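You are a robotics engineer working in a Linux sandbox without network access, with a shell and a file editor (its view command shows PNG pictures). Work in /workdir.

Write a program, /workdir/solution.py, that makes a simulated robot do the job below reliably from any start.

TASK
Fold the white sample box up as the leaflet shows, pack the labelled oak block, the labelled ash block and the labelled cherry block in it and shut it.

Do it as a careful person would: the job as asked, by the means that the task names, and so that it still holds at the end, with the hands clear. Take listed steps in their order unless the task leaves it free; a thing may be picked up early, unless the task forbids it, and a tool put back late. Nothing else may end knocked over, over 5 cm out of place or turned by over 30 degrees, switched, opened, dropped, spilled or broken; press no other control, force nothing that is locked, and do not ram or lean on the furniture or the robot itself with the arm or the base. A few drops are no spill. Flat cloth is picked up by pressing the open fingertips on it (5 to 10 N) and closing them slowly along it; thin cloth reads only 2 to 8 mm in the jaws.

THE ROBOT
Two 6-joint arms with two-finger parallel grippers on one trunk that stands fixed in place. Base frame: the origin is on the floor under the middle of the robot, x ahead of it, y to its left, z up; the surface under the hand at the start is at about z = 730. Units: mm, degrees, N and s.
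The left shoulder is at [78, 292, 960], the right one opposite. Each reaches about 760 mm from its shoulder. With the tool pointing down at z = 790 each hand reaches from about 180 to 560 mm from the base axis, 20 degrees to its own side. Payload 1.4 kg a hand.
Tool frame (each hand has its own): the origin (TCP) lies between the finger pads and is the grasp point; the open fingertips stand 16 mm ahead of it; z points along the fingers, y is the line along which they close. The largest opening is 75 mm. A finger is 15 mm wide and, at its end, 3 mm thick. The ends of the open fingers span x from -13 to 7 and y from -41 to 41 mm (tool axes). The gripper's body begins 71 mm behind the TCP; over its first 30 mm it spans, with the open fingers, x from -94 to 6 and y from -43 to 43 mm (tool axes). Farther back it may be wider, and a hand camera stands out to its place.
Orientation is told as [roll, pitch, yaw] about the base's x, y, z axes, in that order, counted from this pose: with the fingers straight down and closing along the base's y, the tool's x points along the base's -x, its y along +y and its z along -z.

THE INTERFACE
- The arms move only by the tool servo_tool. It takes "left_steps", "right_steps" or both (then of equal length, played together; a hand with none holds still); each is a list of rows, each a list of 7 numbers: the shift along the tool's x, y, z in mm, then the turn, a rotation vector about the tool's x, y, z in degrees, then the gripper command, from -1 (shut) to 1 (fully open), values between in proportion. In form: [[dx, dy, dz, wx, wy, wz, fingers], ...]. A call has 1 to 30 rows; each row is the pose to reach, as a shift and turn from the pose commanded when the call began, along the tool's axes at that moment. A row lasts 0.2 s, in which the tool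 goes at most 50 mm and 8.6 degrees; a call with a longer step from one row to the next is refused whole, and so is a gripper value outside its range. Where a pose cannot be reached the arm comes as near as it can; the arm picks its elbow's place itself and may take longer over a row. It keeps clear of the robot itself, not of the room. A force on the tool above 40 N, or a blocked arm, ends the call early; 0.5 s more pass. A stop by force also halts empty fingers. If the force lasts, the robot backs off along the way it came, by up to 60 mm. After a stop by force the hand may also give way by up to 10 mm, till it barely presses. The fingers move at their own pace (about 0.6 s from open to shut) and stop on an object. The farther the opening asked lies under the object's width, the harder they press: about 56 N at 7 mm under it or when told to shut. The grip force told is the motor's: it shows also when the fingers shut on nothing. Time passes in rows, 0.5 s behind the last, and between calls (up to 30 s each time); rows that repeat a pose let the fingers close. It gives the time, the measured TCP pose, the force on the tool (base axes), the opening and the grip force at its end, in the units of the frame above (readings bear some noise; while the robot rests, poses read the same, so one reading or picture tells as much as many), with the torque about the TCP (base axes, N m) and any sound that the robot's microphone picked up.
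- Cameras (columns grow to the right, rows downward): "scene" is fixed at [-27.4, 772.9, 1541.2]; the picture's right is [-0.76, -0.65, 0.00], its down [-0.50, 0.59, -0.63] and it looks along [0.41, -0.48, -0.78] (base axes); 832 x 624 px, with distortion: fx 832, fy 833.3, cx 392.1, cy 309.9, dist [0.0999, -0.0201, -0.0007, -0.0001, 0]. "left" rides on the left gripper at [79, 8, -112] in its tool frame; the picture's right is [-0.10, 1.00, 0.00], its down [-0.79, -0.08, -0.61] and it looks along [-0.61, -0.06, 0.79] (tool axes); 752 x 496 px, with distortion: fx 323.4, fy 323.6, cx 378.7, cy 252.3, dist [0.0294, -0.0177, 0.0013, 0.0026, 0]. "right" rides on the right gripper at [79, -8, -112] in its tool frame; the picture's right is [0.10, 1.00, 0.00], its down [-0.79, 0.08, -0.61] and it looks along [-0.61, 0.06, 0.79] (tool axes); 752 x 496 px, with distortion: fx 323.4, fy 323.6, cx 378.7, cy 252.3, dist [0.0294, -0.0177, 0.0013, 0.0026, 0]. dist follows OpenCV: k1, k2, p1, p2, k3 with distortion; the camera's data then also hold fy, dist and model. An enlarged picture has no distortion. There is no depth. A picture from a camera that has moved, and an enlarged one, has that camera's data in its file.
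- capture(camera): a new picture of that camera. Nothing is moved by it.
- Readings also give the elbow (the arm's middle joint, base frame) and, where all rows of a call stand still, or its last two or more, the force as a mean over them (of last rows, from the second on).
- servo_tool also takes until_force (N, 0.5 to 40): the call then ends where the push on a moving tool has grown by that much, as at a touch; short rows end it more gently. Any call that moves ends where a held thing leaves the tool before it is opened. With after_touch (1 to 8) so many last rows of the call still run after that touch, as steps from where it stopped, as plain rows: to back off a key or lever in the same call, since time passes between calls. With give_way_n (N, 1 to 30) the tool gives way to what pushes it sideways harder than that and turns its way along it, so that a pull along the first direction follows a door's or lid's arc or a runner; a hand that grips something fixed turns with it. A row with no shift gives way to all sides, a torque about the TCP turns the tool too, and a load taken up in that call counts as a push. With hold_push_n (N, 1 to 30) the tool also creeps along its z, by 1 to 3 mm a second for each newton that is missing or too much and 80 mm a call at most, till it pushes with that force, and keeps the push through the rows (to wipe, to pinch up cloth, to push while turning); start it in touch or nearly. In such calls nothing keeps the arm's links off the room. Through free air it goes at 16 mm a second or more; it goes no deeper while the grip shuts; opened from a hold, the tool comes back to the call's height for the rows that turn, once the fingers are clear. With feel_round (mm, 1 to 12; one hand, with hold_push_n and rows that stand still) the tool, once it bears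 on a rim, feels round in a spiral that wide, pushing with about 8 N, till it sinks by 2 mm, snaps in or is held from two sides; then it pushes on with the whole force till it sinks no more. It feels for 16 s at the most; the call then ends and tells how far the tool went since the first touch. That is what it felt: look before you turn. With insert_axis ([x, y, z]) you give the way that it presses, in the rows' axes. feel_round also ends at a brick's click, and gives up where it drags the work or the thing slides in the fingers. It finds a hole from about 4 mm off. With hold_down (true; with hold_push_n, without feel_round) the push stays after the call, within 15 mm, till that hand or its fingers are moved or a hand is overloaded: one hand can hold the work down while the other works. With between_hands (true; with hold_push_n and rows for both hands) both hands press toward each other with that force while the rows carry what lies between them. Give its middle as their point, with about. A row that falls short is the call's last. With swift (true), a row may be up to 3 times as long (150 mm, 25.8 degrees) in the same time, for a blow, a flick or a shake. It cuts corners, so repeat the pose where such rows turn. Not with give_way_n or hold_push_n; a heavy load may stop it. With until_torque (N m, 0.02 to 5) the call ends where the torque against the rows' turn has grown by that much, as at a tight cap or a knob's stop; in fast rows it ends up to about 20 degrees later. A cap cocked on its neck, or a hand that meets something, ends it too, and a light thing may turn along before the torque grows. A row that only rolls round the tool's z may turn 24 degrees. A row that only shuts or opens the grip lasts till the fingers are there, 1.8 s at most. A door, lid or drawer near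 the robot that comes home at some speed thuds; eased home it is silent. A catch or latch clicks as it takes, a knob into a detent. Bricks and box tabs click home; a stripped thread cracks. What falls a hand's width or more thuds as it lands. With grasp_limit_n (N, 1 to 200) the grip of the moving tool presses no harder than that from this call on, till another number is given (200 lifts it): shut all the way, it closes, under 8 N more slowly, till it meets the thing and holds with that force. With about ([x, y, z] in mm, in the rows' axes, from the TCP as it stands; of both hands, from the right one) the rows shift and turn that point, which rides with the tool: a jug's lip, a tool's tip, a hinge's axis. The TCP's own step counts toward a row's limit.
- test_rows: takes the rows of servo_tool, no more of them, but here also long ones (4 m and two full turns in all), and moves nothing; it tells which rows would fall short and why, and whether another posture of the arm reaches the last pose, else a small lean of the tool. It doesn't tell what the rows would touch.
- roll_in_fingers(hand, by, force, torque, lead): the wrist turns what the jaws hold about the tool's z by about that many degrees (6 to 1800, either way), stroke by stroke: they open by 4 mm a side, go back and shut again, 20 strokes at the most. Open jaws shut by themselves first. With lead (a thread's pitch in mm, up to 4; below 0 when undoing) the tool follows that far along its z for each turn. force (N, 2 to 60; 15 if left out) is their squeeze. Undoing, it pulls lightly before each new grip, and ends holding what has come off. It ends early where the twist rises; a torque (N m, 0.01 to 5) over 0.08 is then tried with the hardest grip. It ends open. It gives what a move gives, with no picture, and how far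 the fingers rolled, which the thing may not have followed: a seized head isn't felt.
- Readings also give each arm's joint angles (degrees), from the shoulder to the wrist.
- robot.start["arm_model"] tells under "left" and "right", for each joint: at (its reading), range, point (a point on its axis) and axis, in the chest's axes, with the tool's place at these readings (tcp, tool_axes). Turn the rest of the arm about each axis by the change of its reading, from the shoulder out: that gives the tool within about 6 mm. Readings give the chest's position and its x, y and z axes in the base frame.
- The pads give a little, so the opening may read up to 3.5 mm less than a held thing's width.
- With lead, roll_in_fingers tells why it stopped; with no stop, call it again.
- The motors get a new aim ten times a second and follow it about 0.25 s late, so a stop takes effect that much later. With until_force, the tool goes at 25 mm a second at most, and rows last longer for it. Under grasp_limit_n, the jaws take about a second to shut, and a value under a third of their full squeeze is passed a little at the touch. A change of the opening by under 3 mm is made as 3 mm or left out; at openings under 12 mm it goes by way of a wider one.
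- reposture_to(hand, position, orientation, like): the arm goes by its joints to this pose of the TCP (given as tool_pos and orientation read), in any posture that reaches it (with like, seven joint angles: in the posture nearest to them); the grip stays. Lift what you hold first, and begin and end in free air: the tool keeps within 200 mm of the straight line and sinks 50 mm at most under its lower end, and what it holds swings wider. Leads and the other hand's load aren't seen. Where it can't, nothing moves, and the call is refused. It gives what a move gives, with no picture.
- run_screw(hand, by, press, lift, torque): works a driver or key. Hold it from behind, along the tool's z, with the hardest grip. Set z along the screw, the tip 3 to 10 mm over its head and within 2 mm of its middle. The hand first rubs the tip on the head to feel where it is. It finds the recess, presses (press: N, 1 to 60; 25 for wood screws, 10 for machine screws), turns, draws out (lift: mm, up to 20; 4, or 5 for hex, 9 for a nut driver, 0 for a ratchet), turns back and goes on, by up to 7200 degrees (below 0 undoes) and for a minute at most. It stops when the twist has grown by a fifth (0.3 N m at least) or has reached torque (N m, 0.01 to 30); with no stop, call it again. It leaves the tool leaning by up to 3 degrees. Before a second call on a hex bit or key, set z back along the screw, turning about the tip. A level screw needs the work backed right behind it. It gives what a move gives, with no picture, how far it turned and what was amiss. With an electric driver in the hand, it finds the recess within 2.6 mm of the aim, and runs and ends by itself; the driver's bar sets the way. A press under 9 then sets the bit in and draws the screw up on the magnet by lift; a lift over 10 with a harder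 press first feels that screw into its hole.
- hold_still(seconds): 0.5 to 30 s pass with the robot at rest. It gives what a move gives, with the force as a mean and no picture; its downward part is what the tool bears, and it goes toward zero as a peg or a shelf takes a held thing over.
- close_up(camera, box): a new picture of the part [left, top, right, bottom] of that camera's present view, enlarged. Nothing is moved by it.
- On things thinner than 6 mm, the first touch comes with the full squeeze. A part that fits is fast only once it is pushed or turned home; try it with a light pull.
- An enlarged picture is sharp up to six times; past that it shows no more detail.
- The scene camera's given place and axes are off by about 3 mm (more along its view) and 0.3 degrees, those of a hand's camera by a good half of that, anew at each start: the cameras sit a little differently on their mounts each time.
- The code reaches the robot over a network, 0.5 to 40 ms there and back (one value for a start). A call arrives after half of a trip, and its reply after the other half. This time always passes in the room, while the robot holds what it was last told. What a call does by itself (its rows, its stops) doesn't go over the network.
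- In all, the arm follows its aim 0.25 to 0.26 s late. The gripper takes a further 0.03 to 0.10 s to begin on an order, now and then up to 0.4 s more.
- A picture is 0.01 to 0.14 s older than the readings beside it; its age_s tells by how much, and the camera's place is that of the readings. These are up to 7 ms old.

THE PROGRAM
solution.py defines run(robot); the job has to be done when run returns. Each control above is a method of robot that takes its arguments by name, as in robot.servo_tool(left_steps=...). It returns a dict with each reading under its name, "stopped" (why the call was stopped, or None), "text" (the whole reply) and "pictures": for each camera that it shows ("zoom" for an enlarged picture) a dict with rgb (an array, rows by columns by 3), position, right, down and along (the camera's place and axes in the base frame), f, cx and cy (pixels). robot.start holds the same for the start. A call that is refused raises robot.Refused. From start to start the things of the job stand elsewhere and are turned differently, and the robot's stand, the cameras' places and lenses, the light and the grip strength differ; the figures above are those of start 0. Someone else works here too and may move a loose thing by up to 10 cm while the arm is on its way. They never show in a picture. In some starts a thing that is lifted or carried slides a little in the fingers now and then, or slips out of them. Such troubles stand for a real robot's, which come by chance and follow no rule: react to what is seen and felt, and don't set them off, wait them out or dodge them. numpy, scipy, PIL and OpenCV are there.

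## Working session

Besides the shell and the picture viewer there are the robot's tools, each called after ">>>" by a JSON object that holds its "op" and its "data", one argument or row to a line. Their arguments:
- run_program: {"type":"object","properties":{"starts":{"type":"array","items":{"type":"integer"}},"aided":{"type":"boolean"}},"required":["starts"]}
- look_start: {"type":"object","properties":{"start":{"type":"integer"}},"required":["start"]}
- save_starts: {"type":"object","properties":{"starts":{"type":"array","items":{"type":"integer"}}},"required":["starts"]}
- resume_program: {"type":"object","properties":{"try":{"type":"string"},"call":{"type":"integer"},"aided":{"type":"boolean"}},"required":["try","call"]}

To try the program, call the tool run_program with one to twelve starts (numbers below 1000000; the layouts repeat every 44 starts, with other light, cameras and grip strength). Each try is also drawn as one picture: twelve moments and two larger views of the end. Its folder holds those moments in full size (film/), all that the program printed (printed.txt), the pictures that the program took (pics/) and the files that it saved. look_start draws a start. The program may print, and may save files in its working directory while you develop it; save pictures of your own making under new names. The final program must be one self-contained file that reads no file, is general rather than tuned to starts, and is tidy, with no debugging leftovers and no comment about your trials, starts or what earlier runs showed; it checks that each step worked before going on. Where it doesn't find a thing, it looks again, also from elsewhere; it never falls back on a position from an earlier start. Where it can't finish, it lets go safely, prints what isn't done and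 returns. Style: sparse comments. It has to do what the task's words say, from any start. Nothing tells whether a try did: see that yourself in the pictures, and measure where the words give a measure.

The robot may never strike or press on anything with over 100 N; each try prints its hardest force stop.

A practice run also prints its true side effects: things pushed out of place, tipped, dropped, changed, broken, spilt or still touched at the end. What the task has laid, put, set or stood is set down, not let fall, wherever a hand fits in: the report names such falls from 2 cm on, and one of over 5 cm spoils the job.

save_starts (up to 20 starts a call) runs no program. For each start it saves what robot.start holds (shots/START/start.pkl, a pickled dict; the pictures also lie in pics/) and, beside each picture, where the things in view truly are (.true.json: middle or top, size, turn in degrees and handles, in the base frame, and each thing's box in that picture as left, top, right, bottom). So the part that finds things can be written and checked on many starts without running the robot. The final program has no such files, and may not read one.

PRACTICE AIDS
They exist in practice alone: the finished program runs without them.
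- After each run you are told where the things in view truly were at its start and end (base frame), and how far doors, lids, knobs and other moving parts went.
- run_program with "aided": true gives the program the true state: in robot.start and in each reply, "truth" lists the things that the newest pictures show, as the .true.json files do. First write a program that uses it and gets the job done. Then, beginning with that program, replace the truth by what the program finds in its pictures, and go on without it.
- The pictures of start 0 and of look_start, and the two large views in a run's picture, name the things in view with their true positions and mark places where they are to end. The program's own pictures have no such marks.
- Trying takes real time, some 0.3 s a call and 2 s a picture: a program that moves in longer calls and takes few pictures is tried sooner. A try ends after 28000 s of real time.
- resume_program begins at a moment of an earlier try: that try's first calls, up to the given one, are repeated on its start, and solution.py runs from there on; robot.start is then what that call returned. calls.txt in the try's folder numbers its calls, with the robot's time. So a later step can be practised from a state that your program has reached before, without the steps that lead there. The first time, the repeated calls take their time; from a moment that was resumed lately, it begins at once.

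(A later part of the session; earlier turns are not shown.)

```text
truly, parts that move: white sample box left front ear turns from 90 (shut) to 0 (open) degrees: -0 at the start, -9.6 to 131.5 on the way, 89.6 at the end; white sample box front wall turns from 90 (shut) to 0 (open) degrees: -0 at the start, -3.6 to 91.6 on the way, 89.4 at the end; white sample box wall top turns from 90 (shut) to 0 (open) degrees: -0 at the start, -1.5 to 90.8 on the way, 84.6 at the end; white sample box inner wall turns from 90 (shut) to 0 (open) degrees: 0 at the start, 0 to 122.6 on the way, 94.5 at the end; white sample box left side turns from 90 (shut) to 0 (open) degrees: 0 at the start, 0 to 140.7 on the way, 89.6 at the end; white sample box right front ear turns from 90 (shut) to 0 (open) degrees: -0 at the start, -14.9 to 130.6 on the way, 89.6 at the end; white sample box right side turns from 90 (shut) to 0 (open) degrees: 0 at the start, 0 to 143.2 on the way, 89.7 at the end; white sample box left back ear turns from 90 (shut) to 0 (open) degrees: 0 at the start, -9.9 to 164.2 on the way, 92.1 at the end
The box is folded, packed and shut.

start 56: the program ran to its end; ended at 1810 s after 1094 calls; force stops 1, the hardest at 40 N; side effects: none; picture: runs/097_start56/film.png
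truly, at the start (base frame, mm): white sample box middle [424.0, 129.0, 731.0], turned -4.0 degrees; labelled oak block middle [399.0, -262.0, 751.0], turned -75.0 degrees; white sample box inside top [424.0, 130.0, 733.0], turned -4.0 degrees; labelled ash block middle [477.0, -242.0, 751.0], turned -75.0 degrees; labelled cherry block middle [554.0, -222.0, 751.0], turned -75.0 degrees; white sample box left front ear middle [297.0, 24.0, 731.0], turned to -0.0 degrees (shut 90.0, open 0.0); white sample box left side middle [304.0, 136.0, 731.0], turned to 0.0 degrees (shut 90.0, open 0.0); white sample box front wall middle [417.0, 18.0, 731.0], turned to -0.0 degrees (shut 90.0, open 0.0); white sample box wall top middle [416.0, -9.0, 731.0], turned to -0.0 degrees (shut 90.0, open 0.0); white sample box inner wall middle [414.0, -36.0, 731.0], turned to 0.0 degrees (shut 90.0, open 0.0); white sample box left back ear middle [311.0, 246.0, 731.0], turned to 0.0 degrees (shut 90.0, open 0.0); white sample box back wall middle [431.0, 239.0, 731.0], turned to -0.0 degrees (shut 90.0, open 0.0); white sample box right front ear middle [538.0, 9.0, 731.0], turned to -0.0 degrees (shut 90.0, open 0.0); white sample box right side middle [545.0, 121.0, 731.0], turned to 0.0 degrees (shut 90.0, open 0.0); white sample box left lid wing middle [328.0, 355.0, 731.0], turned to 0.0 degrees (shut 90.0, open 0.0); order board middle [477.0, -242.0, 736.0], turned -75.0 degrees
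truly, at the end (base frame, mm): white sample box middle [439.0, 40.0, 731.0], turned -14.0 degrees; order board middle [476.0, -242.0, 736.0], turned -75.0 degrees; white sample box left back ear middle [390.0, 135.0, 756.0], turned to 94.8 degrees (shut 90.0, open 0.0); white sample box back wall middle [459.0, 124.0, 756.0], turned to 90.5 degrees (shut 90.0, open 0.0); white sample box left lid wing middle [349.0, 64.0, 757.0], turned to 87.8 degrees (shut 90.0, open 0.0); white sample box left side middle [345.0, 63.0, 756.0], turned to 89.7 degrees (shut 90.0, open 0.0); white sample box wall top middle [419.0, -41.0, 780.0], turned to 88.4 degrees (shut 90.0, open 0.0); white sample box lid middle [440.0, 45.0, 776.0], turned to 92.2 degrees (shut 90.0, open 0.0); white sample box front wall middle [419.0, -44.0, 756.0], turned to 89.4 degrees (shut 90.0, open 0.0); white sample box inner wall middle [420.0, -37.0, 756.0], turned to 90.7 degrees (shut 90.0, open 0.0)
truly, parts that move: white sample box left front ear turns from 90 (shut) to 0 (open) degrees: -0 at the start, -8.9 to 131.4 on the way, 89.6 at the end; white sample box left side turns from 90 (shut) to 0 (open) degrees: 0 at the start, 0 to 140.4 on the way, 89.7 at the end; white sample box front wall turns from 90 (shut) to 0 (open) degrees: -0 at the start, -0.9 to 92 on the way, 89.4 at the end; white sample box wall top turns from 90 (shut) to 0 (open) degrees: -0 at the start, -0.6 to 97.2 on the way, 88.4 at the end; white sample box inner wall turns from 90 (shut) to 0 (open) degrees: 0 at the start, 0 to 109.4 on the way, 90.7 at the end; white sample box left back ear turns from 90 (shut) to 0 (open) degrees: 0 at the start, -9.2 to 164.6 on the way, 94.8 at the end; white sample box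 back wall turns from 90 (shut) to 0 (open) degrees: -0 at the start, -1.9 to 90.6 on the way, 90.5 at the end; white sample box right front ear turns from 90 (shut) to 0 (open) degrees: -0 at the start, -16 to 131.5 on the way, 89.6 at the end
The box is folded, packed and shut.

start 63: the program ran to its end; ended at 1911 s after 1160 calls; force stops 0; side effects: none; picture: runs/097_start63/film.png
truly, at the start (base frame, mm): white sample box middle [326.0, 117.0, 731.0], turned 36.0 degrees; labelled oak block middle [386.0, -337.0, 751.0], turned -17.0 degrees; white sample box inside top [325.0, 118.0, 733.0], turned 36.0 degrees; labelled ash block middle [410.0, -261.0, 751.0], turned -17.0 degrees; labelled cherry block middle [433.0, -184.0, 751.0], turned -17.0 degrees; white sample box front wall middle [391.0, 27.0, 731.0], turned to -0.0 degrees (shut 90.0, open 0.0); white sample box wall top middle [407.0, 5.0, 731.0], turned to -0.0 degrees (shut 90.0, open 0.0); white sample box left side middle [228.0, 46.0, 731.0], turned to 0.0 degrees (shut 90.0, open 0.0); white sample box left front ear middle [294.0, -45.0, 731.0], turned to -0.0 degrees (shut 90.0, open 0.0); white sample box inner wall middle [423.0, -17.0, 731.0], turned to -0.0 degrees (shut 90.0, open 0.0); white sample box right side middle [424.0, 188.0, 731.0], turned to 0.0 degrees (shut 90.0, open 0.0); white sample box back wall middle [261.0, 207.0, 731.0], turned to -0.0 degrees (shut 90.0, open 0.0); white sample box right front ear middle [489.0, 97.0, 731.0], turned to -0.0 degrees (shut 90.0, open 0.0); white sample box left back ear middle [164.0, 135.0, 731.0], turned to 0.0 degrees (shut 90.0, open 0.0); order board middle [410.0, -261.0, 736.0], turned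 -17.0 degrees; white sample box right back ear middle [359.0, 277.0, 731.0], turned to 0.0 degrees (shut 90.0, open 0.0)
truly, at the end (base frame, mm): white sample box middle [373.0, 107.0, 731.0], turned -7.0 degrees; white sample box inside top [373.0, 109.0, 733.0], turned -7.0 degrees; order board middle [410.0, -261.0, 736.0], turned -17.0 degrees; white sample box left back ear middle [314.0, 197.0, 756.0], turned to 92.9 degrees (shut 90.0, open 0.0); white sample box back wall middle [383.0, 193.0, 756.0], turned to 90.6 degrees (shut 90.0, open 0.0); white sample box right back ear middle [452.0, 181.0, 756.0], turned to 91.5 degrees (shut 90.0, open 0.0); white sample box lid middle [373.0, 112.0, 776.0], turned to 92.1 degrees (shut 90.0, open 0.0); white sample box left lid wing middle [281.0, 121.0, 757.0], turned to 87.8 degrees (shut 90.0, open 0.0); white sample box left side middle [277.0, 119.0, 756.0], turned to 89.7 degrees (shut 90.0, open 0.0); white sample box right lid wing middle [465.0, 98.0, 757.0], turned to 87.8 degrees (shut 90.0, open 0.0); white sample box right side middle [469.0, 96.0, 756.0], turned to 89.5 degrees (shut 90.0, open 0.0); white sample box wall top middle [363.0, 24.0, 779.0], turned to 90.8 degrees (shut 90.0, open 0.0); box leaflet middle [674.0, 200.0, 863.0], turned -85.0 degrees; white sample box lid flap middle [364.0, 36.0, 753.0], turned to 102.6 degrees (shut 90.0, open 0.0); white sample box left front ear middle [296.0, 33.0, 756.0], turned to 89.6 degrees (shut 90.0, open 0.0); white sample box inner wall middle [363.0, 28.0, 756.0], turned to 88.4 degrees (shut 90.0, open 0.0)
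truly, parts that move: white sample box front wall turns from 90 (shut) to 0 (open) degrees: -0 at the start, -2.4 to 92.1 on the way, 89.4 at the end; white sample box wall top turns from 90 (shut) to 0 (open) degrees: -0 at the start, -0.5 to 97.3 on the way, 90.8 at the end; white sample box left side turns from 90 (shut) to 0 (open) degrees: 0 at the start, 0 to 141.3 on the way, 89.7 at the end; white sample box left front ear turns from 90 (shut) to 0 (open) degrees: -0 at the start, -11 to 130.9 on the way, 89.6 at the end; white sample box inner wall turns from 90 (shut) to 0 (open) degrees: -0 at the start, -0 to 110.3 on the way, 88.4 at the end; white sample box right side turns from 90 (shut) to 0 (open) degrees: 0 at the start, 0 to 142.4 on the way, 89.5 at the end; white sample box back wall turns from 90 (shut) to 0 (open) degrees: -0 at the start, -1 to 90.7 on the way, 90.6 at the end; white sample box right front ear turns from 90 (shut) to 0 (open) degrees: -0 at the start, -13.2 to 131.1 on the way, 89.6 at the end
The box is folded, packed and shut.

start 64: the program ran to its end; ended at 1916 s after 1153 calls; force stops 1, the hardest at 40 N; side effects: none; picture: runs/097_start64/film.png
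truly, at the start (base frame, mm): white sample box middle [384.0, 238.0, 731.0], turned 5.0 degrees; labelled oak block middle [434.0, -90.0, 751.0], turned -147.0 degrees; white sample box inside top [383.0, 240.0, 733.0], turned 5.0 degrees; labelled ash block middle [477.0, -157.0, 751.0], turned -147.0 degrees; labelled cherry block middle [521.0, -223.0, 751.0], turned -147.0 degrees; order board middle [477.0, -157.0, 736.0], turned -147.0 degrees; white sample box left side middle [263.0, 226.0, 731.0], turned to 0.0 degrees (shut 90.0, open 0.0); white sample box left front ear middle [274.0, 114.0, 731.0], turned to -0.0 degrees (shut 90.0, open 0.0); white sample box front wall middle [394.0, 128.0, 731.0], turned to -0.0 degrees (shut 90.0, open 0.0); white sample box inner wall middle [399.0, 74.0, 731.0], turned to 0.0 degrees (shut 90.0, open 0.0); white sample box left back ear middle [253.0, 336.0, 731.0], turned to 0.0 degrees (shut 90.0, open 0.0); white sample box wall top middle [397.0, 100.0, 731.0], turned to -0.0 degrees (shut 90.0, open 0.0); white sample box back wall middle [373.0, 348.0, 731.0], turned to -0.0 degrees (shut 90.0, open 0.0); white sample box right side middle [504.0, 249.0, 731.0], turned to 0.0 degrees (shut 90.0, open 0.0); white sample box right front ear middle [514.0, 137.0, 731.0], turned to -0.0 degrees (shut 90.0, open 0.0); white sample box left lid wing middle [253.0, 446.0, 731.0], turned to 0.0 degrees (shut 90.0, open 0.0)
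truly, at the end (base frame, mm): white sample box middle [370.0, 111.0, 731.0], turned -5.0 degrees; white sample box left back ear middle [307.0, 199.0, 756.0], turned to 92.6 degrees (shut 90.0, open 0.0); white sample box back wall middle [377.0, 197.0, 756.0], turned to 90.6 degrees (shut 90.0, open 0.0); white sample box lid middle [370.0, 116.0, 776.0], turned to 92.1 degrees (shut 90.0, open 0.0); white sample box left lid wing middle [277.0, 122.0, 757.0], turned to 87.8 degrees (shut 90.0, open 0.0); white sample box left side middle [273.0, 120.0, 756.0], turned to 89.6 degrees (shut 90.0, open 0.0); order board middle [477.0, -156.0, 736.0], turned -147.0 degrees; green t-shirt middle [545.0, 305.0, 693.0], its own corners (two of the hem, then the upper outer ends) [[178.0, 56.0, 693.0], [178.0, 554.0, 693.0], [728.0, 667.0, 692.0], [727.0, -57.0, 692.0]], the middle of its top edge [858.0, 305.0, 693.0], 100% lying open; white sample box right lid wing middle [462.0, 105.0, 757.0], turned to 87.8 degrees (shut 90.0, open 0.0); white sample box right side middle [466.0, 103.0, 756.0], turned to 89.7 degrees (shut 90.0, open 0.0); white sample box wall top middle [362.0, 28.0, 780.0], turned to 83.5 degrees (shut 90.0, open 0.0); box leaflet middle [709.0, 355.0, 863.0], turned -87.0 degrees; white sample box lid flap middle [363.0, 40.0, 753.0], turned to 102.7 degrees (shut 90.0, open 0.0); white sample box inner wall middle [363.0, 32.0, 757.0], turned to 95.6 degrees (shut 90.0, open 0.0)
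truly, parts that move: white sample box left side turns from 90 (shut) to 0 (open) degrees: 0 at the start, 0 to 139.7 on the way, 89.6 at the end; white sample box left front ear turns from 90 (shut) to 0 (open) degrees: -0 at the start, -7.6 to 131.1 on the way, 89.6 at the end; white sample box front wall turns from 90 (shut) to 0 (open) degrees: -0 at the start, -2 to 91.6 on the way, 89.4 at the end; white sample box inner wall turns from 90 (shut) to 0 (open) degrees: 0 at the start, 0 to 121.3 on the way, 95.6 at the end; white sample box left back ear turns from 90 (shut) to 0 (open) degrees: 0 at the start, -7.8 to 164.5 on the way, 92.6 at the end; white sample box wall top turns from 90 (shut) to 0 (open) degrees: -0 at the start, -1.2 to 88.5 on the way, 83.5 at the end; white sample box back wall turns from 90 (shut) to 0 (open) degrees: -0 at the start, -2.5 to 90.7 on the way, 90.6 at the end; white sample box right side turns from 90 (shut) to 0 (open) degrees: 0 at the start, 0 to 144 on the way, 89.7 at the end
The box is folded, packed and shut.

start 67: the program ran to its end; ended at 1913 s after 1190 calls; force stops 0; side effects: none; picture: runs/097_start67/film.png
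truly, at the start (base frame, mm): white sample box middle [525.0, 127.0, 731.0], turned 18.0 degrees; labelled oak block middle [407.0, -281.0, 751.0], turned -68.0 degrees; white sample box inside top [525.0, 129.0, 733.0], turned 18.0 degrees; labelled ash block middle [482.0, -251.0, 751.0], turned -68.0 degrees; labelled cherry block middle [556.0, -221.0, 751.0], turned -68.0 degrees; white sample box left side middle [411.0, 89.0, 731.0], turned to 0.0 degrees (shut 90.0, open 0.0); white sample box left back ear middle [376.0, 194.0, 731.0], turned to 0.0 degrees (shut 90.0, open 0.0); white sample box left front ear middle [446.0, -18.0, 731.0], turned to -0.0 degrees (shut 90.0, open 0.0); white sample box back wall middle [490.0, 232.0, 731.0], turned to -0.0 degrees (shut 90.0, open 0.0); white sample box left lid wing middle [351.0, 300.0, 731.0], turned to 0.0 degrees (shut 90.0, open 0.0); white sample box front wall middle [560.0, 22.0, 731.0], turned to -0.0 degrees (shut 90.0, open 0.0); white sample box wall top middle [569.0, -4.0, 731.0], turned to -0.0 degrees (shut 90.0, open 0.0); white sample box inner wall middle [577.0, -30.0, 731.0], turned to -0.0 degrees (shut 90.0, open 0.0); white sample box lid middle [457.0, 332.0, 731.0], turned to 0.0 degrees (shut 90.0, open 0.0); white sample box right side middle [640.0, 165.0, 731.0], turned to 0.0 degrees (shut 90.0, open 0.0); white sample box right back ear middle [605.0, 270.0, 731.0], turned to 0.0 degrees (shut 90.0, open 0.0)
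truly, at the end (base frame, mm): white sample box middle [449.0, 33.0, 731.0], turned -14.0 degrees; order board middle [482.0, -251.0, 736.0], turned -68.0 degrees; white sample box left back ear middle [402.0, 130.0, 756.0], turned to 92.4 degrees (shut 90.0, open 0.0); white sample box back wall middle [471.0, 117.0, 756.0], turned to 90.5 degrees (shut 90.0, open 0.0); white sample box left lid wing middle [360.0, 58.0, 757.0], turned to 87.8 degrees (shut 90.0, open 0.0); white sample box left side middle [356.0, 57.0, 756.0], turned to 89.6 degrees (shut 90.0, open 0.0); white sample box wall top middle [429.0, -48.0, 780.0], turned to 88.4 degrees (shut 90.0, open 0.0); white sample box front wall middle [428.0, -51.0, 756.0], turned to 89.4 degrees (shut 90.0, open 0.0); white sample box lid middle [451.0, 37.0, 776.0], turned to 92.2 degrees (shut 90.0, open 0.0); white sample box inner wall middle [430.0, -44.0, 756.0], turned to 90.8 degrees (shut 90.0, open 0.0)
truly, parts that move: white sample box left side turns from 90 (shut) to 0 (open) degrees: 0 at the start, 0 to 139.3 on the way, 89.6 at the end; white sample box left back ear turns from 90 (shut) to 0 (open) degrees: 0 at the start, -7 to 164.3 on the way, 92.4 at the end; white sample box left front ear turns from 90 (shut) to 0 (open) degrees: -0 at the start, -6.8 to 131.2 on the way, 89.6 at the end; white sample box back wall turns from 90 (shut) to 0 (open) degrees: -0 at the start, -1.4 to 90.6 on the way, 90.5 at the end; white sample box left lid wing turns from 90 (shut) to 0 (open) degrees: 0 at the start, 0 to 109.1 on the way, 87.8 at the end; white sample box front wall turns from 90 (shut) to 0 (open) degrees: -0 at the start, -0.6 to 92 on the way, 89.4 at the end; white sample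 box wall top turns from 90 (shut) to 0 (open) degrees: -0 at the start, -0.7 to 93.2 on the way, 88.4 at the end; white sample box inner wall turns from 90 (shut) to 0 (open) degrees: -0 at the start, -0 to 110.3 on the way, 90.8 at the end
The box is folded, packed and shut.

start 74: the program ran to its end; ended at 1978 s after 1221 calls; force stops 0; side effects: none; picture: runs/097_start74/film.png
truly, at the start (base frame, mm): white sample box middle [281.0, 143.0, 731.0], turned 33.0 degrees; labelled oak block middle [330.0, -181.0, 751.0], turned -73.0 degrees; white sample box inside top [280.0, 145.0, 733.0], turned 33.0 degrees; labelled ash block middle [406.0, -158.0, 751.0], turned -73.0 degrees; labelled cherry block middle [483.0, -134.0, 751.0], turned -73.0 degrees; order board middle [406.0, -158.0, 736.0], turned -73.0 degrees; white sample box inner wall middle [371.0, 5.0, 731.0], turned to -0.0 degrees (shut 90.0, open 0.0); white sample box left front ear middle [241.0, -16.0, 731.0], turned to -0.0 degrees (shut 90.0, open 0.0); white sample box left side middle [179.0, 78.0, 731.0], turned to 0.0 degrees (shut 90.0, open 0.0); white sample box front wall middle [341.0, 51.0, 731.0], turned to -0.0 degrees (shut 90.0, open 0.0); white sample box wall top middle [356.0, 28.0, 731.0], turned to -0.0 degrees (shut 90.0, open 0.0); white sample box back wall middle [220.0, 236.0, 731.0], turned to -0.0 degrees (shut 90.0, open 0.0); white sample box right side middle [382.0, 209.0, 731.0], turned to 0.0 degrees (shut 90.0, open 0.0); white sample box right front ear middle [443.0, 115.0, 731.0], turned to -0.0 degrees (shut 90.0, open 0.0); white sample box right back ear middle [322.0, 302.0, 731.0], turned to 0.0 degrees (shut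 90.0, open 0.0); white sample box lid middle [163.0, 325.0, 731.0], turned to -0.0 degrees (shut 90.0, open 0.0)
truly, at the end (base frame, mm): white sample box middle [388.0, 90.0, 731.0], turned -6.0 degrees; white sample box left back ear middle [328.0, 179.0, 756.0], turned to 92.6 degrees (shut 90.0, open 0.0); white sample box back wall middle [397.0, 176.0, 756.0], turned to 90.6 degrees (shut 90.0, open 0.0); order board middle [407.0, -162.0, 736.0], turned -74.0 degrees; white sample box lid middle [389.0, 95.0, 776.0], turned to 92.1 degrees (shut 90.0, open 0.0); white sample box left lid wing middle [296.0, 102.0, 757.0], turned to 87.8 degrees (shut 90.0, open 0.0); white sample box left side middle [292.0, 100.0, 756.0], turned to 89.6 degrees (shut 90.0, open 0.0); white sample box right lid wing middle [481.0, 83.0, 757.0], turned to 87.8 degrees (shut 90.0, open 0.0); box leaflet middle [675.0, 220.0, 863.0], turned -81.0 degrees; white sample box right side middle [484.0, 80.0, 756.0], turned to 90.0 degrees (shut 90.0, open 0.0)
truly, parts that move: white sample box inner wall turns from 90 (shut) to 0 (open) degrees: -0 at the start, -0 to 121.9 on the way, 100 at the end; white sample box left front ear turns from 90 (shut) to 0 (open) degrees: -0 at the start, -10.5 to 131.2 on the way, 89.6 at the end; white sample box left side turns from 90 (shut) to 0 (open) degrees: 0 at the start, 0 to 141.1 on the way, 89.6 at the end; white sample box front wall turns from 90 (shut) to 0 (open) degrees: -0 at the start, -0.6 to 91.7 on the way, 89.5 at the end; white sample box wall top turns from 90 (shut) to 0 (open) degrees: -0 at the start, -0.3 to 83.1 on the way, 79 at the end; white sample box back wall turns from 90 (shut) to 0 (open) degrees: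 -0 at the start, -1.2 to 90.7 on the way, 90.6 at the end; white sample box right side turns from 90 (shut) to 0 (open) degrees: 0 at the start, 0 to 142.9 on the way, 90 at the end; white sample box right front ear turns from 90 (shut) to 0 (open) degrees: -0 at the start, -14.3 to 131.9 on the way, 89.6 at the end
The box is folded, packed and shut.

start 77: the program ran to its end; ended at 1854 s after 1142 calls; force stops 0; side effects: none; picture: runs/097_start77/film.png
truly, at the start (base frame, mm): white sample box middle [347.0, 243.0, 731.0], turned -17.0 degrees; labelled oak block middle [458.0, -194.0, 751.0], turned 61.0 degrees; white sample box inside top [347.0, 245.0, 733.0], turned -17.0 degrees; labelled ash block middle [388.0, -156.0, 751.0], turned 61.0 degrees; labelled cherry block middle [317.0, -118.0, 751.0], turned 61.0 degrees; white sample box front wall middle [315.0, 137.0, 731.0], turned to -0.0 degrees (shut 90.0, open 0.0); white sample box wall top middle [307.0, 111.0, 731.0], turned to -0.0 degrees (shut 90.0, open 0.0); white sample box inner wall middle [299.0, 85.0, 731.0], turned to 0.0 degrees (shut 90.0, open 0.0); white sample box right front ear middle [430.0, 101.0, 731.0], turned to -0.0 degrees (shut 90.0, open 0.0); white sample box right side middle [462.0, 209.0, 731.0], turned to 0.0 degrees (shut 90.0, open 0.0); white sample box left front ear middle [199.0, 170.0, 731.0], turned to -0.0 degrees (shut 90.0, open 0.0); white sample box left side middle [231.0, 278.0, 731.0], turned to 0.0 degrees (shut 90.0, open 0.0); white sample box back wall middle [379.0, 349.0, 731.0], turned to -0.0 degrees (shut 90.0, open 0.0); white sample box right back ear middle [494.0, 314.0, 731.0], turned to 0.0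 degrees (shut 90.0, open 0.0); white sample box left back ear middle [263.0, 383.0, 731.0], turned to 0.0 degrees (shut 90.0, open 0.0); box leaflet middle [676.0, 174.0, 863.0], turned -83.0 degrees
truly, at the end (base frame, mm): white sample box middle [326.0, 142.0, 731.0], turned -1.0 degrees; white sample box back wall middle [327.0, 229.0, 756.0], turned to 90.6 degrees (shut 90.0, open 0.0); white sample box left back ear middle [258.0, 225.0, 756.0], turned to 94.7 degrees (shut 90.0, open 0.0); white sample box lid middle [326.0, 147.0, 776.0], turned to 92.1 degrees (shut 90.0, open 0.0); white sample box left lid wing middle [233.0, 147.0, 757.0], turned to 87.8 degrees (shut 90.0, open 0.0); white sample box right lid wing middle [418.0, 143.0, 757.0], turned to 87.8 degrees (shut 90.0, open 0.0); order board middle [388.0, -156.0, 736.0], turned 61.0 degrees; white sample box left side middle [229.0, 144.0, 756.0], turned to 89.7 degrees (shut 90.0, open 0.0); white sample box right side middle [422.0, 140.0, 756.0], turned to 89.6 degrees (shut 90.0, open 0.0); white sample box wall top middle [324.0, 59.0, 779.0], turned to 91.3 degrees (shut 90.0, open 0.0); white sample box lid flap middle [324.0, 71.0, 753.0], turned to 102.5 degrees (shut 90.0, open 0.0); white sample box inner wall middle [324.0, 63.0, 756.0], turned to 87.9 degrees (shut 90.0, open 0.0); white sample box front wall middle [324.0, 55.0, 756.0], turned to 89.4 degrees (shut 90.0, open 0.0)
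truly, parts that move: white sample box front wall turns from 90 (shut) to 0 (open) degrees: -0 at the start, -2.2 to 92.6 on the way, 89.4 at the end; white sample box wall top turns from 90 (shut) to 0 (open) degrees: -0 at the start, -0.2 to 97.7 on the way, 91.3 at the end; white sample box inner wall turns from 90 (shut) to 0 (open) degrees: 0 at the start, 0 to 109.6 on the way, 87.9 at the end; white sample box right front ear turns from 90 (shut) to 0 (open) degrees: -0 at the start, -14.9 to 127.1 on the way, 89.6 at the end; white sample box right side turns from 90 (shut) to 0 (open) degrees: 0 at the start, 0 to 143.1 on the way, 89.6 at the end; white sample box left front ear turns from 90 (shut) to 0 (open) degrees: -0 at the start, -11.2 to 131.5 on the way, 89.6 at the end; white sample box left side turns from 90 (shut) to 0 (open) degrees: 0 at the start, 0 to 141.4 on the way, 89.7 at the end; white sample box back wall turns from 90 (shut) to 0 (open) degrees: -0 at the start, -1.5 to 90.7 on the way, 90.6 at the end
The box is folded, packed and shut.
```

```bash
cd /workdir; for d in runs/097_*; do echo -n "$(basename $d | cut -c10-): "; awk '/== locking/{on=1} /== folding the lid/{on=0} on&&/DO (Roll|Reroll|Crease|Raise)/{printf "%s ",$3} on&&/wipe|eased/{printf "%s ",($2=="eased"?"E":$3)} on&&/ hard /{printf "H"} on&&/ ridge /{printf "R"} on&&/click/{printf "c"} on&&/TROUBLE/{printf "[%s %s %s]",$3,$4,$NF} on&&/check.*front~/{match($0,/front~[0-9.]+/); a=substr($0,RSTART,RLENGTH); match($0,/inner~[0-9.]+/); b=substr($0,RSTART,RLENGTH); match($0,/BAD.*/); printf " {%s %s %s} ",a,b,(RSTART?substr($0,RSTART):"")}' $d/log.txt; echo; done; grep -h "slide p" runs/097_*/log.txt | awk '{print}' | sed -E 's/\{.*centre.: (\[[^]]*\]).*/\1/' | awk '{printf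 "%s; ", $4" "$5" "$6" "$7}' | cut -c1-1500
```

```text
2204: Roll 0 0 0 0 0 3 1 [ABORT at 39] {front~53.9 inner~54.8 BAD fe+:82/94} Roll 0 0 0 0 0 HRHcR {front~91.2 inner~154.0 BAD inner:154/179 fe-:78/90 wing-:6/0} 
51: Roll 0 3 1 4 2 1 4 2 [ABORT at 26] {front~49.6 inner~77.5 } Roll 0 0 0 0 HcR {front~88.7 inner~153.5 BAD inner:154/179 fe+:81/90 fe-:75/90} 
52: Roll 0 3 1 0 0 3 1 H[ABORT at 0] {front~88.9 inner~171.7 BAD inner:172/179 fe+:81/90 fe-:84/90} Reroll 0 HcR {front~89.4 inner~104.3 BAD inner:104/179 fe+:81/90 fe-:79/90} 
53: Roll 0 0 3 1 0 3 6 H[ABORT at 0] {front~89.5 inner~124.2 BAD inner:124/179 fe+:101/90 fe-:78/90} Reroll 0 0 HcR {front~90.4 inner~46.5 BAD inner:46/179 fe+:101/90} 
54: Roll 0 0 0 3 6 3 6 9 4 H[ABORT at 0] {front~88.5 inner~120.9 BAD inner:121/179 fe+:78/90 fe-:78/90} Reroll 0 0 HRc {front~88.9 inner~59.5 BAD inner:60/179} 
55: Roll 0 0 3 1 4 2 5 2 1 4 2 [ABORT at 26] {front~49.3 inner~82.1 BAD fe+:82/90} Roll 0 0 0 3 1 0 HRc {front~89.5 inner~96.4 BAD inner:96/179 fe-:103/90} 
56: Roll 0 0 3 1 4 7 [ABORT at 16] {front~50.4 inner~83.2 BAD side+:76/90} Roll 0 3 6 9 4 7 E 3 1 HRHRc[the right stopped] {front~87.2 inner~140.3 BAD inner:140/179 fe+:84/90 fe-:97/90} 
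63: Roll 0 0 3 1 4 7 E 3 1 0 0 H[ABORT at 0] {front~50.0 inner~113.5 BAD fe+:97/82 fe-:93/82} Reroll 0 0 HRHcR {front~87.9 inner~118.1 BAD inner:118/179 fe+:99/90} 
64: Roll 0 3 1 4 2 5 8 4 H[ABORT at 0] {front~48.6 inner~101.4 BAD fe+:76/90} Reroll 0 0 3 1 HcR {front~88.3 inner~137.1 BAD inner:137/179 fe+:74/90} 
67: Roll 0 3 1 4 2 5 8 E 3 1 0 0 H[ABORT at 0] {front~48.4 inner~112.2 BAD fe+:96/82 fe-:93/81} Reroll 0 0 3 1 HcR {front~88.7 inner~179.8 BAD fe+:77/90 fe-:75/90} 
74: Roll 0 0 3 1 0 3 6 3 H[ABORT at 0] {front~48.5 inner~104.0 } Reroll 0 0 3 1 HcR {front~88.2 inner~96.2 BAD inner:96/179} 
77: Roll 0 0 0 3 6 3 6 [ABORT at 19] {front~51.6 inner~75.9 } Roll 0 0 0 0 3 6 9 E H[the left stopped] {front~51.8 inner~115.8 BAD fe-:92/84} Reroll 0 0 HRc {front~90.4 inner~135.2 BAD inner:135/179 fe+:73/90 fe-:73/90} 
[ 3.3 7.3 -0.; [ 1.6 3.6 -0.; [1.7 3.6 0. ]; [-0.9 -1.8 0. ]; [-1.8 -3.6 0.1] [280.8; [-2.7 -5.4 0.1] [329.3; [-0.3 -2. -0. ]; [-1.1 -7.9 0.2] [279.9; [ 0. 0. -0.]; [0.6 4. 0. ]; [-0.6 -1.9 -0. ]; [-1.2 -3.8 0. ]; [-2.4 -7.6 -0. ]; [1.8 5.7 0. ]; [ 0.6 1.9 -0.; [ 0. 0. -0.]; [-0.3 -2. 0. ]; [-0.3 -2. -0. ]; [-0.9 -5.9 -0. ]; [-0.6 -1.9 0. ]; [ 0. 0. -0.]; [ 0. 0. -0.]; [-0.3 -2. 0. ]; [-0.6 -4. -0. ]; [ 0. 0. -0.]; [0.6 4. 0. ]; [-0. -0. 0.] [308.7; [0.3 2. 0. ]; [ 1.2 3.8 -0.; [ 1.2 3.8 -0.; [ 0. 0. -0.]; [ 0.3 2. -0.; [0.3 2. 0. ]; [ 0.3 2. -0.; [ 0.9 5.9 -0.; [0.3 2. 0. ]; [-0.8 -5.9 0. ]; 
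```

```bash
cd /workdir; grep -n "==" runs/097_start51/log.txt; n=$(grep "== packing" runs/097_start51/log.txt | head -1 | cut -d' ' -f1); python3 tools/brief.py 097_start51 $n | cut -c1-330; sed -n 1,240p src/lid.py
```

```text
1:0 == finding the things t0 cpu1 wall0
12:49 == folding the sides up t82 cpu15 wall107
92:304 == folding the ears in t546 cpu34 wall642
136:469 == raising the front wall t838 cpu53 wall1009
175:591 == locking the front wall t1028 cpu79 wall1256
241:772 == folding the lid's flaps t1276 cpu154 wall1790
340:1082 == packing the blocks t1833 cpu198 wall2405
383:1224 == shutting the lid t2071 cpu214 wall2659
468:1417 == shutting the lid t2708 cpu743 wall3744
> tuck~101 
1082 == packing the blocks t1833 cpu198 wall2405 
1082 carry left side- (35, 1, -15) 23 1 wall 2 51.3; > side+~87 side-~90 
1102 Put R [1,12] s15 at [329 28 -27] 
1108 pack 0 3 oak 43 u 53 [ 0 0 -1] [1.5 0 9.5] held 41.3 40.1; label 44; 
1125 slide p323 [-0.9 -1.8 0 ] [375.5 4.6 809.1] {'name': 'labelled oak block', 'centre': [379, 2, 809], 'size': [110, 42, 18], 'yaw': -117, 'tilt': 1, 'foot_top_z': [799, 819]} >  
1144 pack 1 2 ash 42 u -53 [ 0 0 -1] [1.5 0 9.5] held 41.3 39.4; label 35; 
1161 slide p330 [-1.8 -3.6 0.1] [280.8 47.9 808.7] {'name': 'labelled ash block', 'centre': [284, 43, 805], 'size': [110, 42, 18], 'yaw': -117, 'tilt': 2, 'foot_top_z': [793, 816]} >  
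1190 pack 2 1 cherry 32 u 2 [ 0 0 -1] [26.5 0 9.5] held 41 39.6; label 44; 
1208 slide p340 [-2.7 -5.4 0.1] [329.3 25.4 809.7] {'name': 'labelled cherry block', 'centre': [330, 20, 809], 'size': [110, 42, 18], 'yaw': -118, 'tilt': 2, 'foot_top_z': [798, 820]} >  
1224 == shutting the lid t2071 cpu214 wall2659 
1224 Lift L [-1,8] s14 at [329 28 -27] win2.7 16.5; up 2.7 14.4 top=88 back=78 wing-=81 lid=5; > back~30 lid~1 
1254 Push L [-1,-36] s19 at [327 26 -26] over 74.1 0.5 back=91 lid=23; squeezed 74.9 3.7 inner=95 wing-=102 lid=18; inside 74.9 3.8 wing-=108 lid=52 tuck=111 wing+=25; !! stopped in row 5 (right hand): the held thing left the to loose 74.1 0.1 back=89 wing-=87 lid=54 tuck=102 wing+=29; propped 74.1 0.1 back=79 wing-=66 lid=51 wi
1322 carry right side+ (35, 1, 30) 21 1 !! ch, approached as far as the arm can: row 4 (row 4: the a TROUBLE the right arm was stopped p375 > side+~87 side-~96 BAD wing+:130/-52 side-:96/88 !! ch, approached as far as the arm can: row 1 (row 1: the a > side+~90 side-~96 BAD wing+:130/-52 side-:96/88 
1338 carry right side+ (35, 1, 30) 21 1 !! ch, approached as far as the arm can: row 2 (row 2: the a TROUBLE the right arm was stopped p382 > side+~90 side-~96 BAD wing+:129/-52 side-:96/88 !! ch, approached as far as the arm can: row 1 (row 1: the a > side+~90 side-~93 BAD wing+:129/-52 
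1355 carry right side+ (35, 1, 30) 21 1 !! ch, approached as far as the arm can: row 2 (row 2: the a TROUBLE the right arm was stopped p389 > side+~90 side-~96 BAD wing+:129/-52 side-:96/88 !! ch, approached as far as the arm can: row 1 (row 1: the a > side+~90 side-~96 BAD wing+:129/-52 side-:96/88 
1372 carry right side+ (35, 1, 30) 21 1 !! ch, approached as far as the arm can: row 1 (row 1: the a TROUBLE the right arm was stopped p396 > side+~90 side-~93 BAD wing+:129/-52 !! ch, approached as far as the arm can: row 1 (row 1: the a > side+~90 side-~93 BAD wing+:129/-52 
1388 carry right side+ (35, 1, 30) 21 1 !! ch, approached as far as the arm can: row 1 (row 1: the a TROUBLE the right arm was stopped p403 !! ch, approached as far as the arm can: row 1 (row 1: the a > side+~90 side-~96 BAD wing+:129/-52 side-:96/88 !! ch, approached as far as the arm can: row 1 (row 1: the a > side+~90 side-~9
  File "solution.py", line 2846, in run 
    steps[0][1](cell) 
    ~~~~~~~~~~~^^^^^^ 
  File "solution.py", line 2807, in shut 
    perform(cell, Shutting(cell), ['back', 'lid'], 2.0) 
    ~~~~~~~^^^^^^^^^^^^^^^^^^^^^^^^^^^^^^^^^^^^^^^^^^^^ 
  File "solution.py", line 1663, in perform 
    _, work, holds = arrange(cell, job, least) 
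                     ~~~~~~~^^^^^^^^^^^^^^^^^^ 
  File "solution.py", line 1655, in arrange 
    raise Trouble('the arms have no room at the box') 
<run_path>.Trouble: the arms have no room at the box 
 !! ch, approached as far as the arm can: row 1 (row 1: the a > back~37 lid~30 tuck~101 be+~89 wing+~134 be-~89 wing-~61 BAD lid:30/25 wing+:135/-52 side-:96/88 > back~37 lid~30 tuck~101 be+~89 wing+~141 be-~89 wing-~64 BAD lid:30/25 wing+:141/-52 side-:96/88 
1417 == shutting the lid t2708 cpu743 wall3744 
1417 carry right side+ (35, 1, 15) 23 1 wall 2.3 50.9; !! , approached as far as the arm can: row 13 (row 13: the a > side+~90 side-~90 BAD wing+:22/-52 
1440 Push L [-1,-24] s22 at [335 30 -27] over 74.1 0.8 back=81 lid=40; squeezed 74.5 3.2 back=79 wing-=108 lid=42; inside 74.5 2.5 side-=92 be-=105 wing-=121 lid=64; loose 74.1 0.6 be-=96 wing-=90; propped 74.1 0 back=90; entered 74.1 0 wing-=88 lid=86; la-6.8; la-2.5; la0.7; la1.7; pressed 73.7 0.2 lid=92 wing+=-73; > back~89 l
1512 END t2992 cpu874 wall4141 mem440

# ---------------------------------------------------------------- the lid

TUCKED = {'wing+': 88.0, 'wing-': 88.0, 'back ear+': 90.0, 'back ear-': 90.0}
# The lid's slopes at which the wings are folded in, are inside the walls, and the tuck comes to the front wall.
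FOLDING, INSIDE, ENTERING = 116, 154, 164


def lid_angles(slope):
    back = min(90.0, max(0.6 * slope, slope - 13))
    return {'back': back, 'lid': slope - back}


def lid_frame(slope):
    """From axes on the lid's outer face (u, away from its hinge, inward) to box axes."""
    return panel_frames(lid_angles(slope))['lid'] @ T(p=(0, 134.7, 0))


def lid_slope(cell):
    return cell.angles['back'] + cell.angles['lid']


def front_holds(cell, slope, during=slice(None)):
    grasps = [Aim(placed((u, -83.2, 42), leaning(heading, lean), NONE), NONE, NONE, 28.0)
              for u in (-55, -25, 0, 25, 55) for heading in (0, 180) for lean in (-24, -12, 0, 15, 30, 45)]
    return Holds(grasps, 5.0, during, card_points({**cell.angles, **lid_angles(slope)}, family('back') + ['side+', 'side-']))


class LidWork(Work):
    """While the lid goes up, the other hand grasps the front wall, or the box would tip."""

    def perform(self, hold):
        cell = self.cell
        self.holder, self.hold = Work(cell, cell.other(self.arm)), hold
        bring_both(cell, self.arm, moved(cell.box, self.outline()[0]), moved(cell.box, lifted(hold, 45)))
        glance(cell, self.holder.arm)
        self.holder.go(lifted(hold, 25), lifted(hold, 0), step=15, ease=True)
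        self.holder.arm.grip(0.0, grasp_limit_n=40)
        self.holder.go(pressing(hold, 5)._replace(opening=0.0), hold=2)
        if not 5 < self.holder.arm.read('opening') < 15:
            raise Trouble('the front wall is not in the jaws')
        self.sight()
        self.run()

    def free_front(self):
        self.holder.go(lifted(self.hold, 0)._replace(opening=0.0))
        self.holder.go(lifted(self.hold, 0), hold=1)
        self.holder.go(lifted(self.hold, 32), moved(T(p=vec(0, -90, 0)), lifted(self.hold, 40)))


class Lift(LidWork):
    """Takes the lid up by a wing, which turns between the pads, till it stays ajar."""

    def __init__(self, cell, arm, side, splay):
        super().__init__(cell, arm, side, splay)
        self.side, self.splay, self.cost = side, splay, abs(20 - splay) / 5

    def grasped(self, slope, opening=0.0):
        lid = lid_frame(slope)
        wing = lid @ T(rv((0, self.side * self.splay, 0)), (self.side * 92.2, 95, 1.5))
        R = wing[:3, :3] @ rv((-0.75 * slope - 6, 0, 0)) @ leaning(-90, 0)
        return Aim(placed(apply(wing, (0, 0, 30)), R, NONE), NONE, NONE, opening)

    def outline(self):
        start, end = self.grasped(max(0, lid_slope(self.cell)), 68), self.grasped(45, 40)
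        return [start._replace(pose=backed(start.pose, 45)), start, end, self.grasped(90),
                end._replace(pose=backed(end.pose, 30))]

    def run(self):
        start = max(0, lid_slope(self.cell))
        self.arm.settle()
        self.go(self.grasped(start, 68), step=12, ease=True)
        self.arm.grip(0.0, hold=1, grasp_limit_n=30)
        self.arm.grip(0.0, hold=3, grasp_limit_n=14)
        told(self, 'wing')  #D
        if self.arm.read('opening') < 1.2:
            raise Trouble('the wing is not in the jaws')
        self.go(*map(self.grasped, np.linspace(start, 90, 19)[1:]), hold=12)
        told(self, 'up', 'scene')  #D
        loose = self.grasped(45, 40)
        self.go(*map(self.grasped, (78, 66, 55, 45)), loose, loose)
        retreat(self.cell, self.arm, 60)
        self.free_front()


class Poke(Work):
    """Lays the straight sides of both fingers on the other wing, one at its crease, and folds it in."""
    WIDTH = 22.0

    def __init__(self, cell, arm, side, lean):
        super().__init__(cell, arm, side, lean)
        self.side, self.lean = side, lean

    def beside(self, slope, off=0.0, squeeze=0.0):
        lid = lid_frame(slope)
        R = rv(lid[:3, 1] * self.side * -16) @ rv((self.lean * (slope / 150) ** 2, 0, 0)) @ leaning(90 - 90 * self.side, 0)
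        at = vec(7, np.sign(R[:, 1] @ lid[:3, 2]) * self.WIDTH / 2, 16)
        tip = apply(lid, (self.side * (85.5 + off), 98, 29))
        return Aim(placed(tip, R, at), vec(-self.side * squeeze, 0, 0), at, self.WIDTH)

    def outline(self):
        return [self.beside(FOLDING, 45), self.beside(150, 25), self.beside(FOLDING, 0, 8), self.beside(150, 0, 8)]


def tuck_props():
    """Shut jaws that keep the tuck bent in, for the lid at ENTERING."""
    turns = [(90 + swing, lean) for swing in (-30, 0, 30) for lean in (40, 55)]
    turns += [(swing - 90, lean) for swing in (-30, 0, 30) for lean in (-25, -40)]
    aims = [Aim(placed(apply(lid_frame(ENTERING), (u, 158, 16)), leaning(*turn)), NONE, TIP, 0.0)
            for u in (15, 45) for turn in turns]
    return Holds(aims, 1.0, slice(-1, None), card_points(LATCHED, ['front', 'side+', 'side-']))


class Push(LidWork):
    """The inner fingertip pushes the lid over from behind; the outer pad is there to fold a wing in."""
    WIDTH, TILT = 74.0, 22.0

    def __init__(self, cell, arm, side, lean):
        super().__init__(cell, arm, side, lean)
        self.side, self.lean, self.poke = side, lean, None

    def behind(self, slope, off=34.0, squeeze=0.0, push=1.3, gap=0.0, tilt=TILT):
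        lid = lid_frame(slope)
        along, inward = lid[:3, 1], lid[:3, 2]
        lean = np.interp(slope, (40, 110), (-24, self.lean))
        R = rv(along * self.side * np.interp(slope, (68, FOLDING), (0, -tilt))) @ rv((lean, 0, 0)) @ leaning(90, 0)
        at = vec(7, -self.side * np.sign(R[0, 1]) * self.WIDTH / 2, 16)
        corner = apply(lid, (self.side * (14 + off), 163.5, 0))
        depth = np.interp(slope, (20, FOLDING), (40, 52))
        tip = corner + depth * (R[:, 2] if slope < 90 + lean else -along) + vec(0, gap, 0)
        return Aim(placed(tip, R, at), push * inward - vec(self.side * squeeze, 0, 0), at, self.WIDTH)

    def atop(self, slope, push):
        """With the outer finger clear above the side wall."""
        return self.behind(slope, 12, 0, push, tilt=-6)

    def first_slope(self):
        return float(np.clip(lid_slope(self.cell) - 10, 18, 100))

    def outline(self):
        first = self.first_slope()
        start = self.behind(first, gap=22, push=0)
        return [lifted(start, 60), start, *(self.behind(max(first, slope)) for slope in (60, 95, FOLDING)),
                self.behind(FOLDING, 0, 8, 0), self.behind(150, 0, 8, 0), self.atop(INSIDE, 1), self.atop(180, 5)]

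    def perform(self, hold, prop):
        super().perform(hold)
        self.press_home(INSIDE, prop)

    def together(self, *steps):
        """Both hands go through (slope, this hand's distance, the other's distance, squeeze, tilt) in step."""
        self.arm.send([{**self.row(self.behind(slope, own, squeeze, tilt=tilt)),
                        **self.poke.row(self.poke.beside(slope, other, squeeze))}
                       for slope, own, other, squeeze, tilt in steps])

    def run(self):
        cell, poke, first, tilt = self.cell, self.poke, self.first_slope(), self.TILT
        self.go(self.behind(first, gap=22, push=0), step=12)
        self.go(*[self.behind(slope, push=min(1.3, slope / 40)) for slope in np.arange(FOLDING, first, -4.8)[::-1]], step=25)
        told(self, 'over', 'scene')  #D
        self.free_front()
        cell.angles.update(lid_angles(FOLDING))
        poke.arm.opening = poke.WIDTH
        travel(cell, poke.arm, cell.box @ poke.outline()[0].pose)
        poke.arm.settle()
        poke.go(poke.beside(FOLDING, 30), step=8)
        self.together(*[(FOLDING, max(0, 34 - 5 * i), max(0, 30 - 4.4 * i), np.clip(1.3 * (i - 2), 0, 8), tilt)
                        for i in range(1, 13)])
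        told(self, 'squeezed', 'scene')  #D
        self.together(*[(slope, 0, 0, 8, tilt) for slope in range(FOLDING + 2, INSIDE + 1, 2)])
        told(self, 'inside', 'scene')  #D
        self.together(*[(INSIDE, off, off, squeeze, tilt) for off, squeeze in ((0, 6), (2, 4), (5, 2), (9, 0))],
                      *[(INSIDE, 12, off, 0, turn) for off, turn in np.linspace((14, tilt - 3), (26, -6), 7)])
        told(self, 'loose', 'scene')  #D
        poke.go(moved(T(p=vec(0, -90, 30)), poke.beside(INSIDE, 45)))

    def lag(self, aim):
        return self.where(aim.at)[2] - apply(aim.pose, aim.at)[2]

    def press_home(self, start, prop):
        """The other hand guides the tuck past the front wall."""
        def propping(slope, gap):
            return moved(T(p=(0, -gap, 0)) @ lid_frame(slope) @ inv(lid_frame(ENTERING)), prop._replace(force=NONE))
        cell, guide = self.cell, Work(self.cell, self.cell.other(self.arm))
        cell.angles.update(TUCKED, **lid_angles(start))
        cell.locked.update(TUCKED)
        guide.arm.opening = prop.opening
        travel(cell, guide.arm, guide.frame() @ propping(start, 32).pose)
        guide.arm.settle()
        guide.go(propping(start, 10), propping(start, 0), step=4, hold=1)
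        told(self, 'propped', 'scene')  #D
        self.arm.send([{**self.row(self.atop(slope, 4)), **guide.row(propping(slope, 0))}
                       for slope in np.linspace(start, max(start, 171), 14)])
        told(self, 'entered', 'scene')  #D
        guide.go(propping(171, 30), step=10)
        for slope, push in ((174, 6), (177, 8), (180, 10), (181, 13)):
            aim = self.atop(slope, push)
            self.go(aim, step=3, hold=3)
            note('   lag %.1f' % self.lag(aim))  #D
            if self.lag(aim) > 11:
                break
        cell.wait(4)
        told(self, 'pressed', 'scene')  #D
        self.go(*[lifted(self.atop(slope, 0), height) for height in (4, 20, 70)], step=5)
        cell.angles.update(lid_angles(179))


class Press(Push):
    """For a lid that has stuck with its wings inside."""

    def outline(self):
        return [lifted(self.atop(min(lid_slope(self.cell), 172), 0), 40), self.atop(180, 8)]

    def perform(self, prop):
        start = min(lid_slope(self.cell), 172)
        self.come()
        self.stand(self.atop(start, 0), 0)
        self.press_home(start, prop)


class Shutting:
    """One hand pushes the lid over and folds the near wing in, the other folds the far wing in."""

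    def __init__(self, cell):
        left, right = cell.arms.values()
        self.cell, self.pokes = cell, [Poke(cell, right, 1, lean) for lean in (30, 45, 58, 70)]
        self.pushes = Job(cell, [Push(cell, left, -1, lean) for lean in (-36, -24, -12, 0)], family('back'), [],
                          front_holds(cell, FOLDING, slice(5)), tuck_props())
        self.outlines = [stacked(poke.outline()) for poke in self.pokes]

    def rate(self, box):
        options = []
        pokes = [(poke, *loaded(self.cell, poke.arm, moved(box, outline))) for poke, outline in zip(self.pokes, self.outlines)]
        for score, push, _, ahead in self.pushes.rate_works(box):
            for poke, margin, led, _ in pokes:
                clear = min(margin.min(), *(between(ahead[[i - 2]], led[[i]])[0] for i in (-2, -1)))
                options.append((min(score, capped(clear)), push, poke))
        score, push, poke = max(options, key=lambda option: option[0])
        push.poke = poke
        choice = Choice(score, push, ()) if score < -10 else self.pushes.rate(box, only=push)
```

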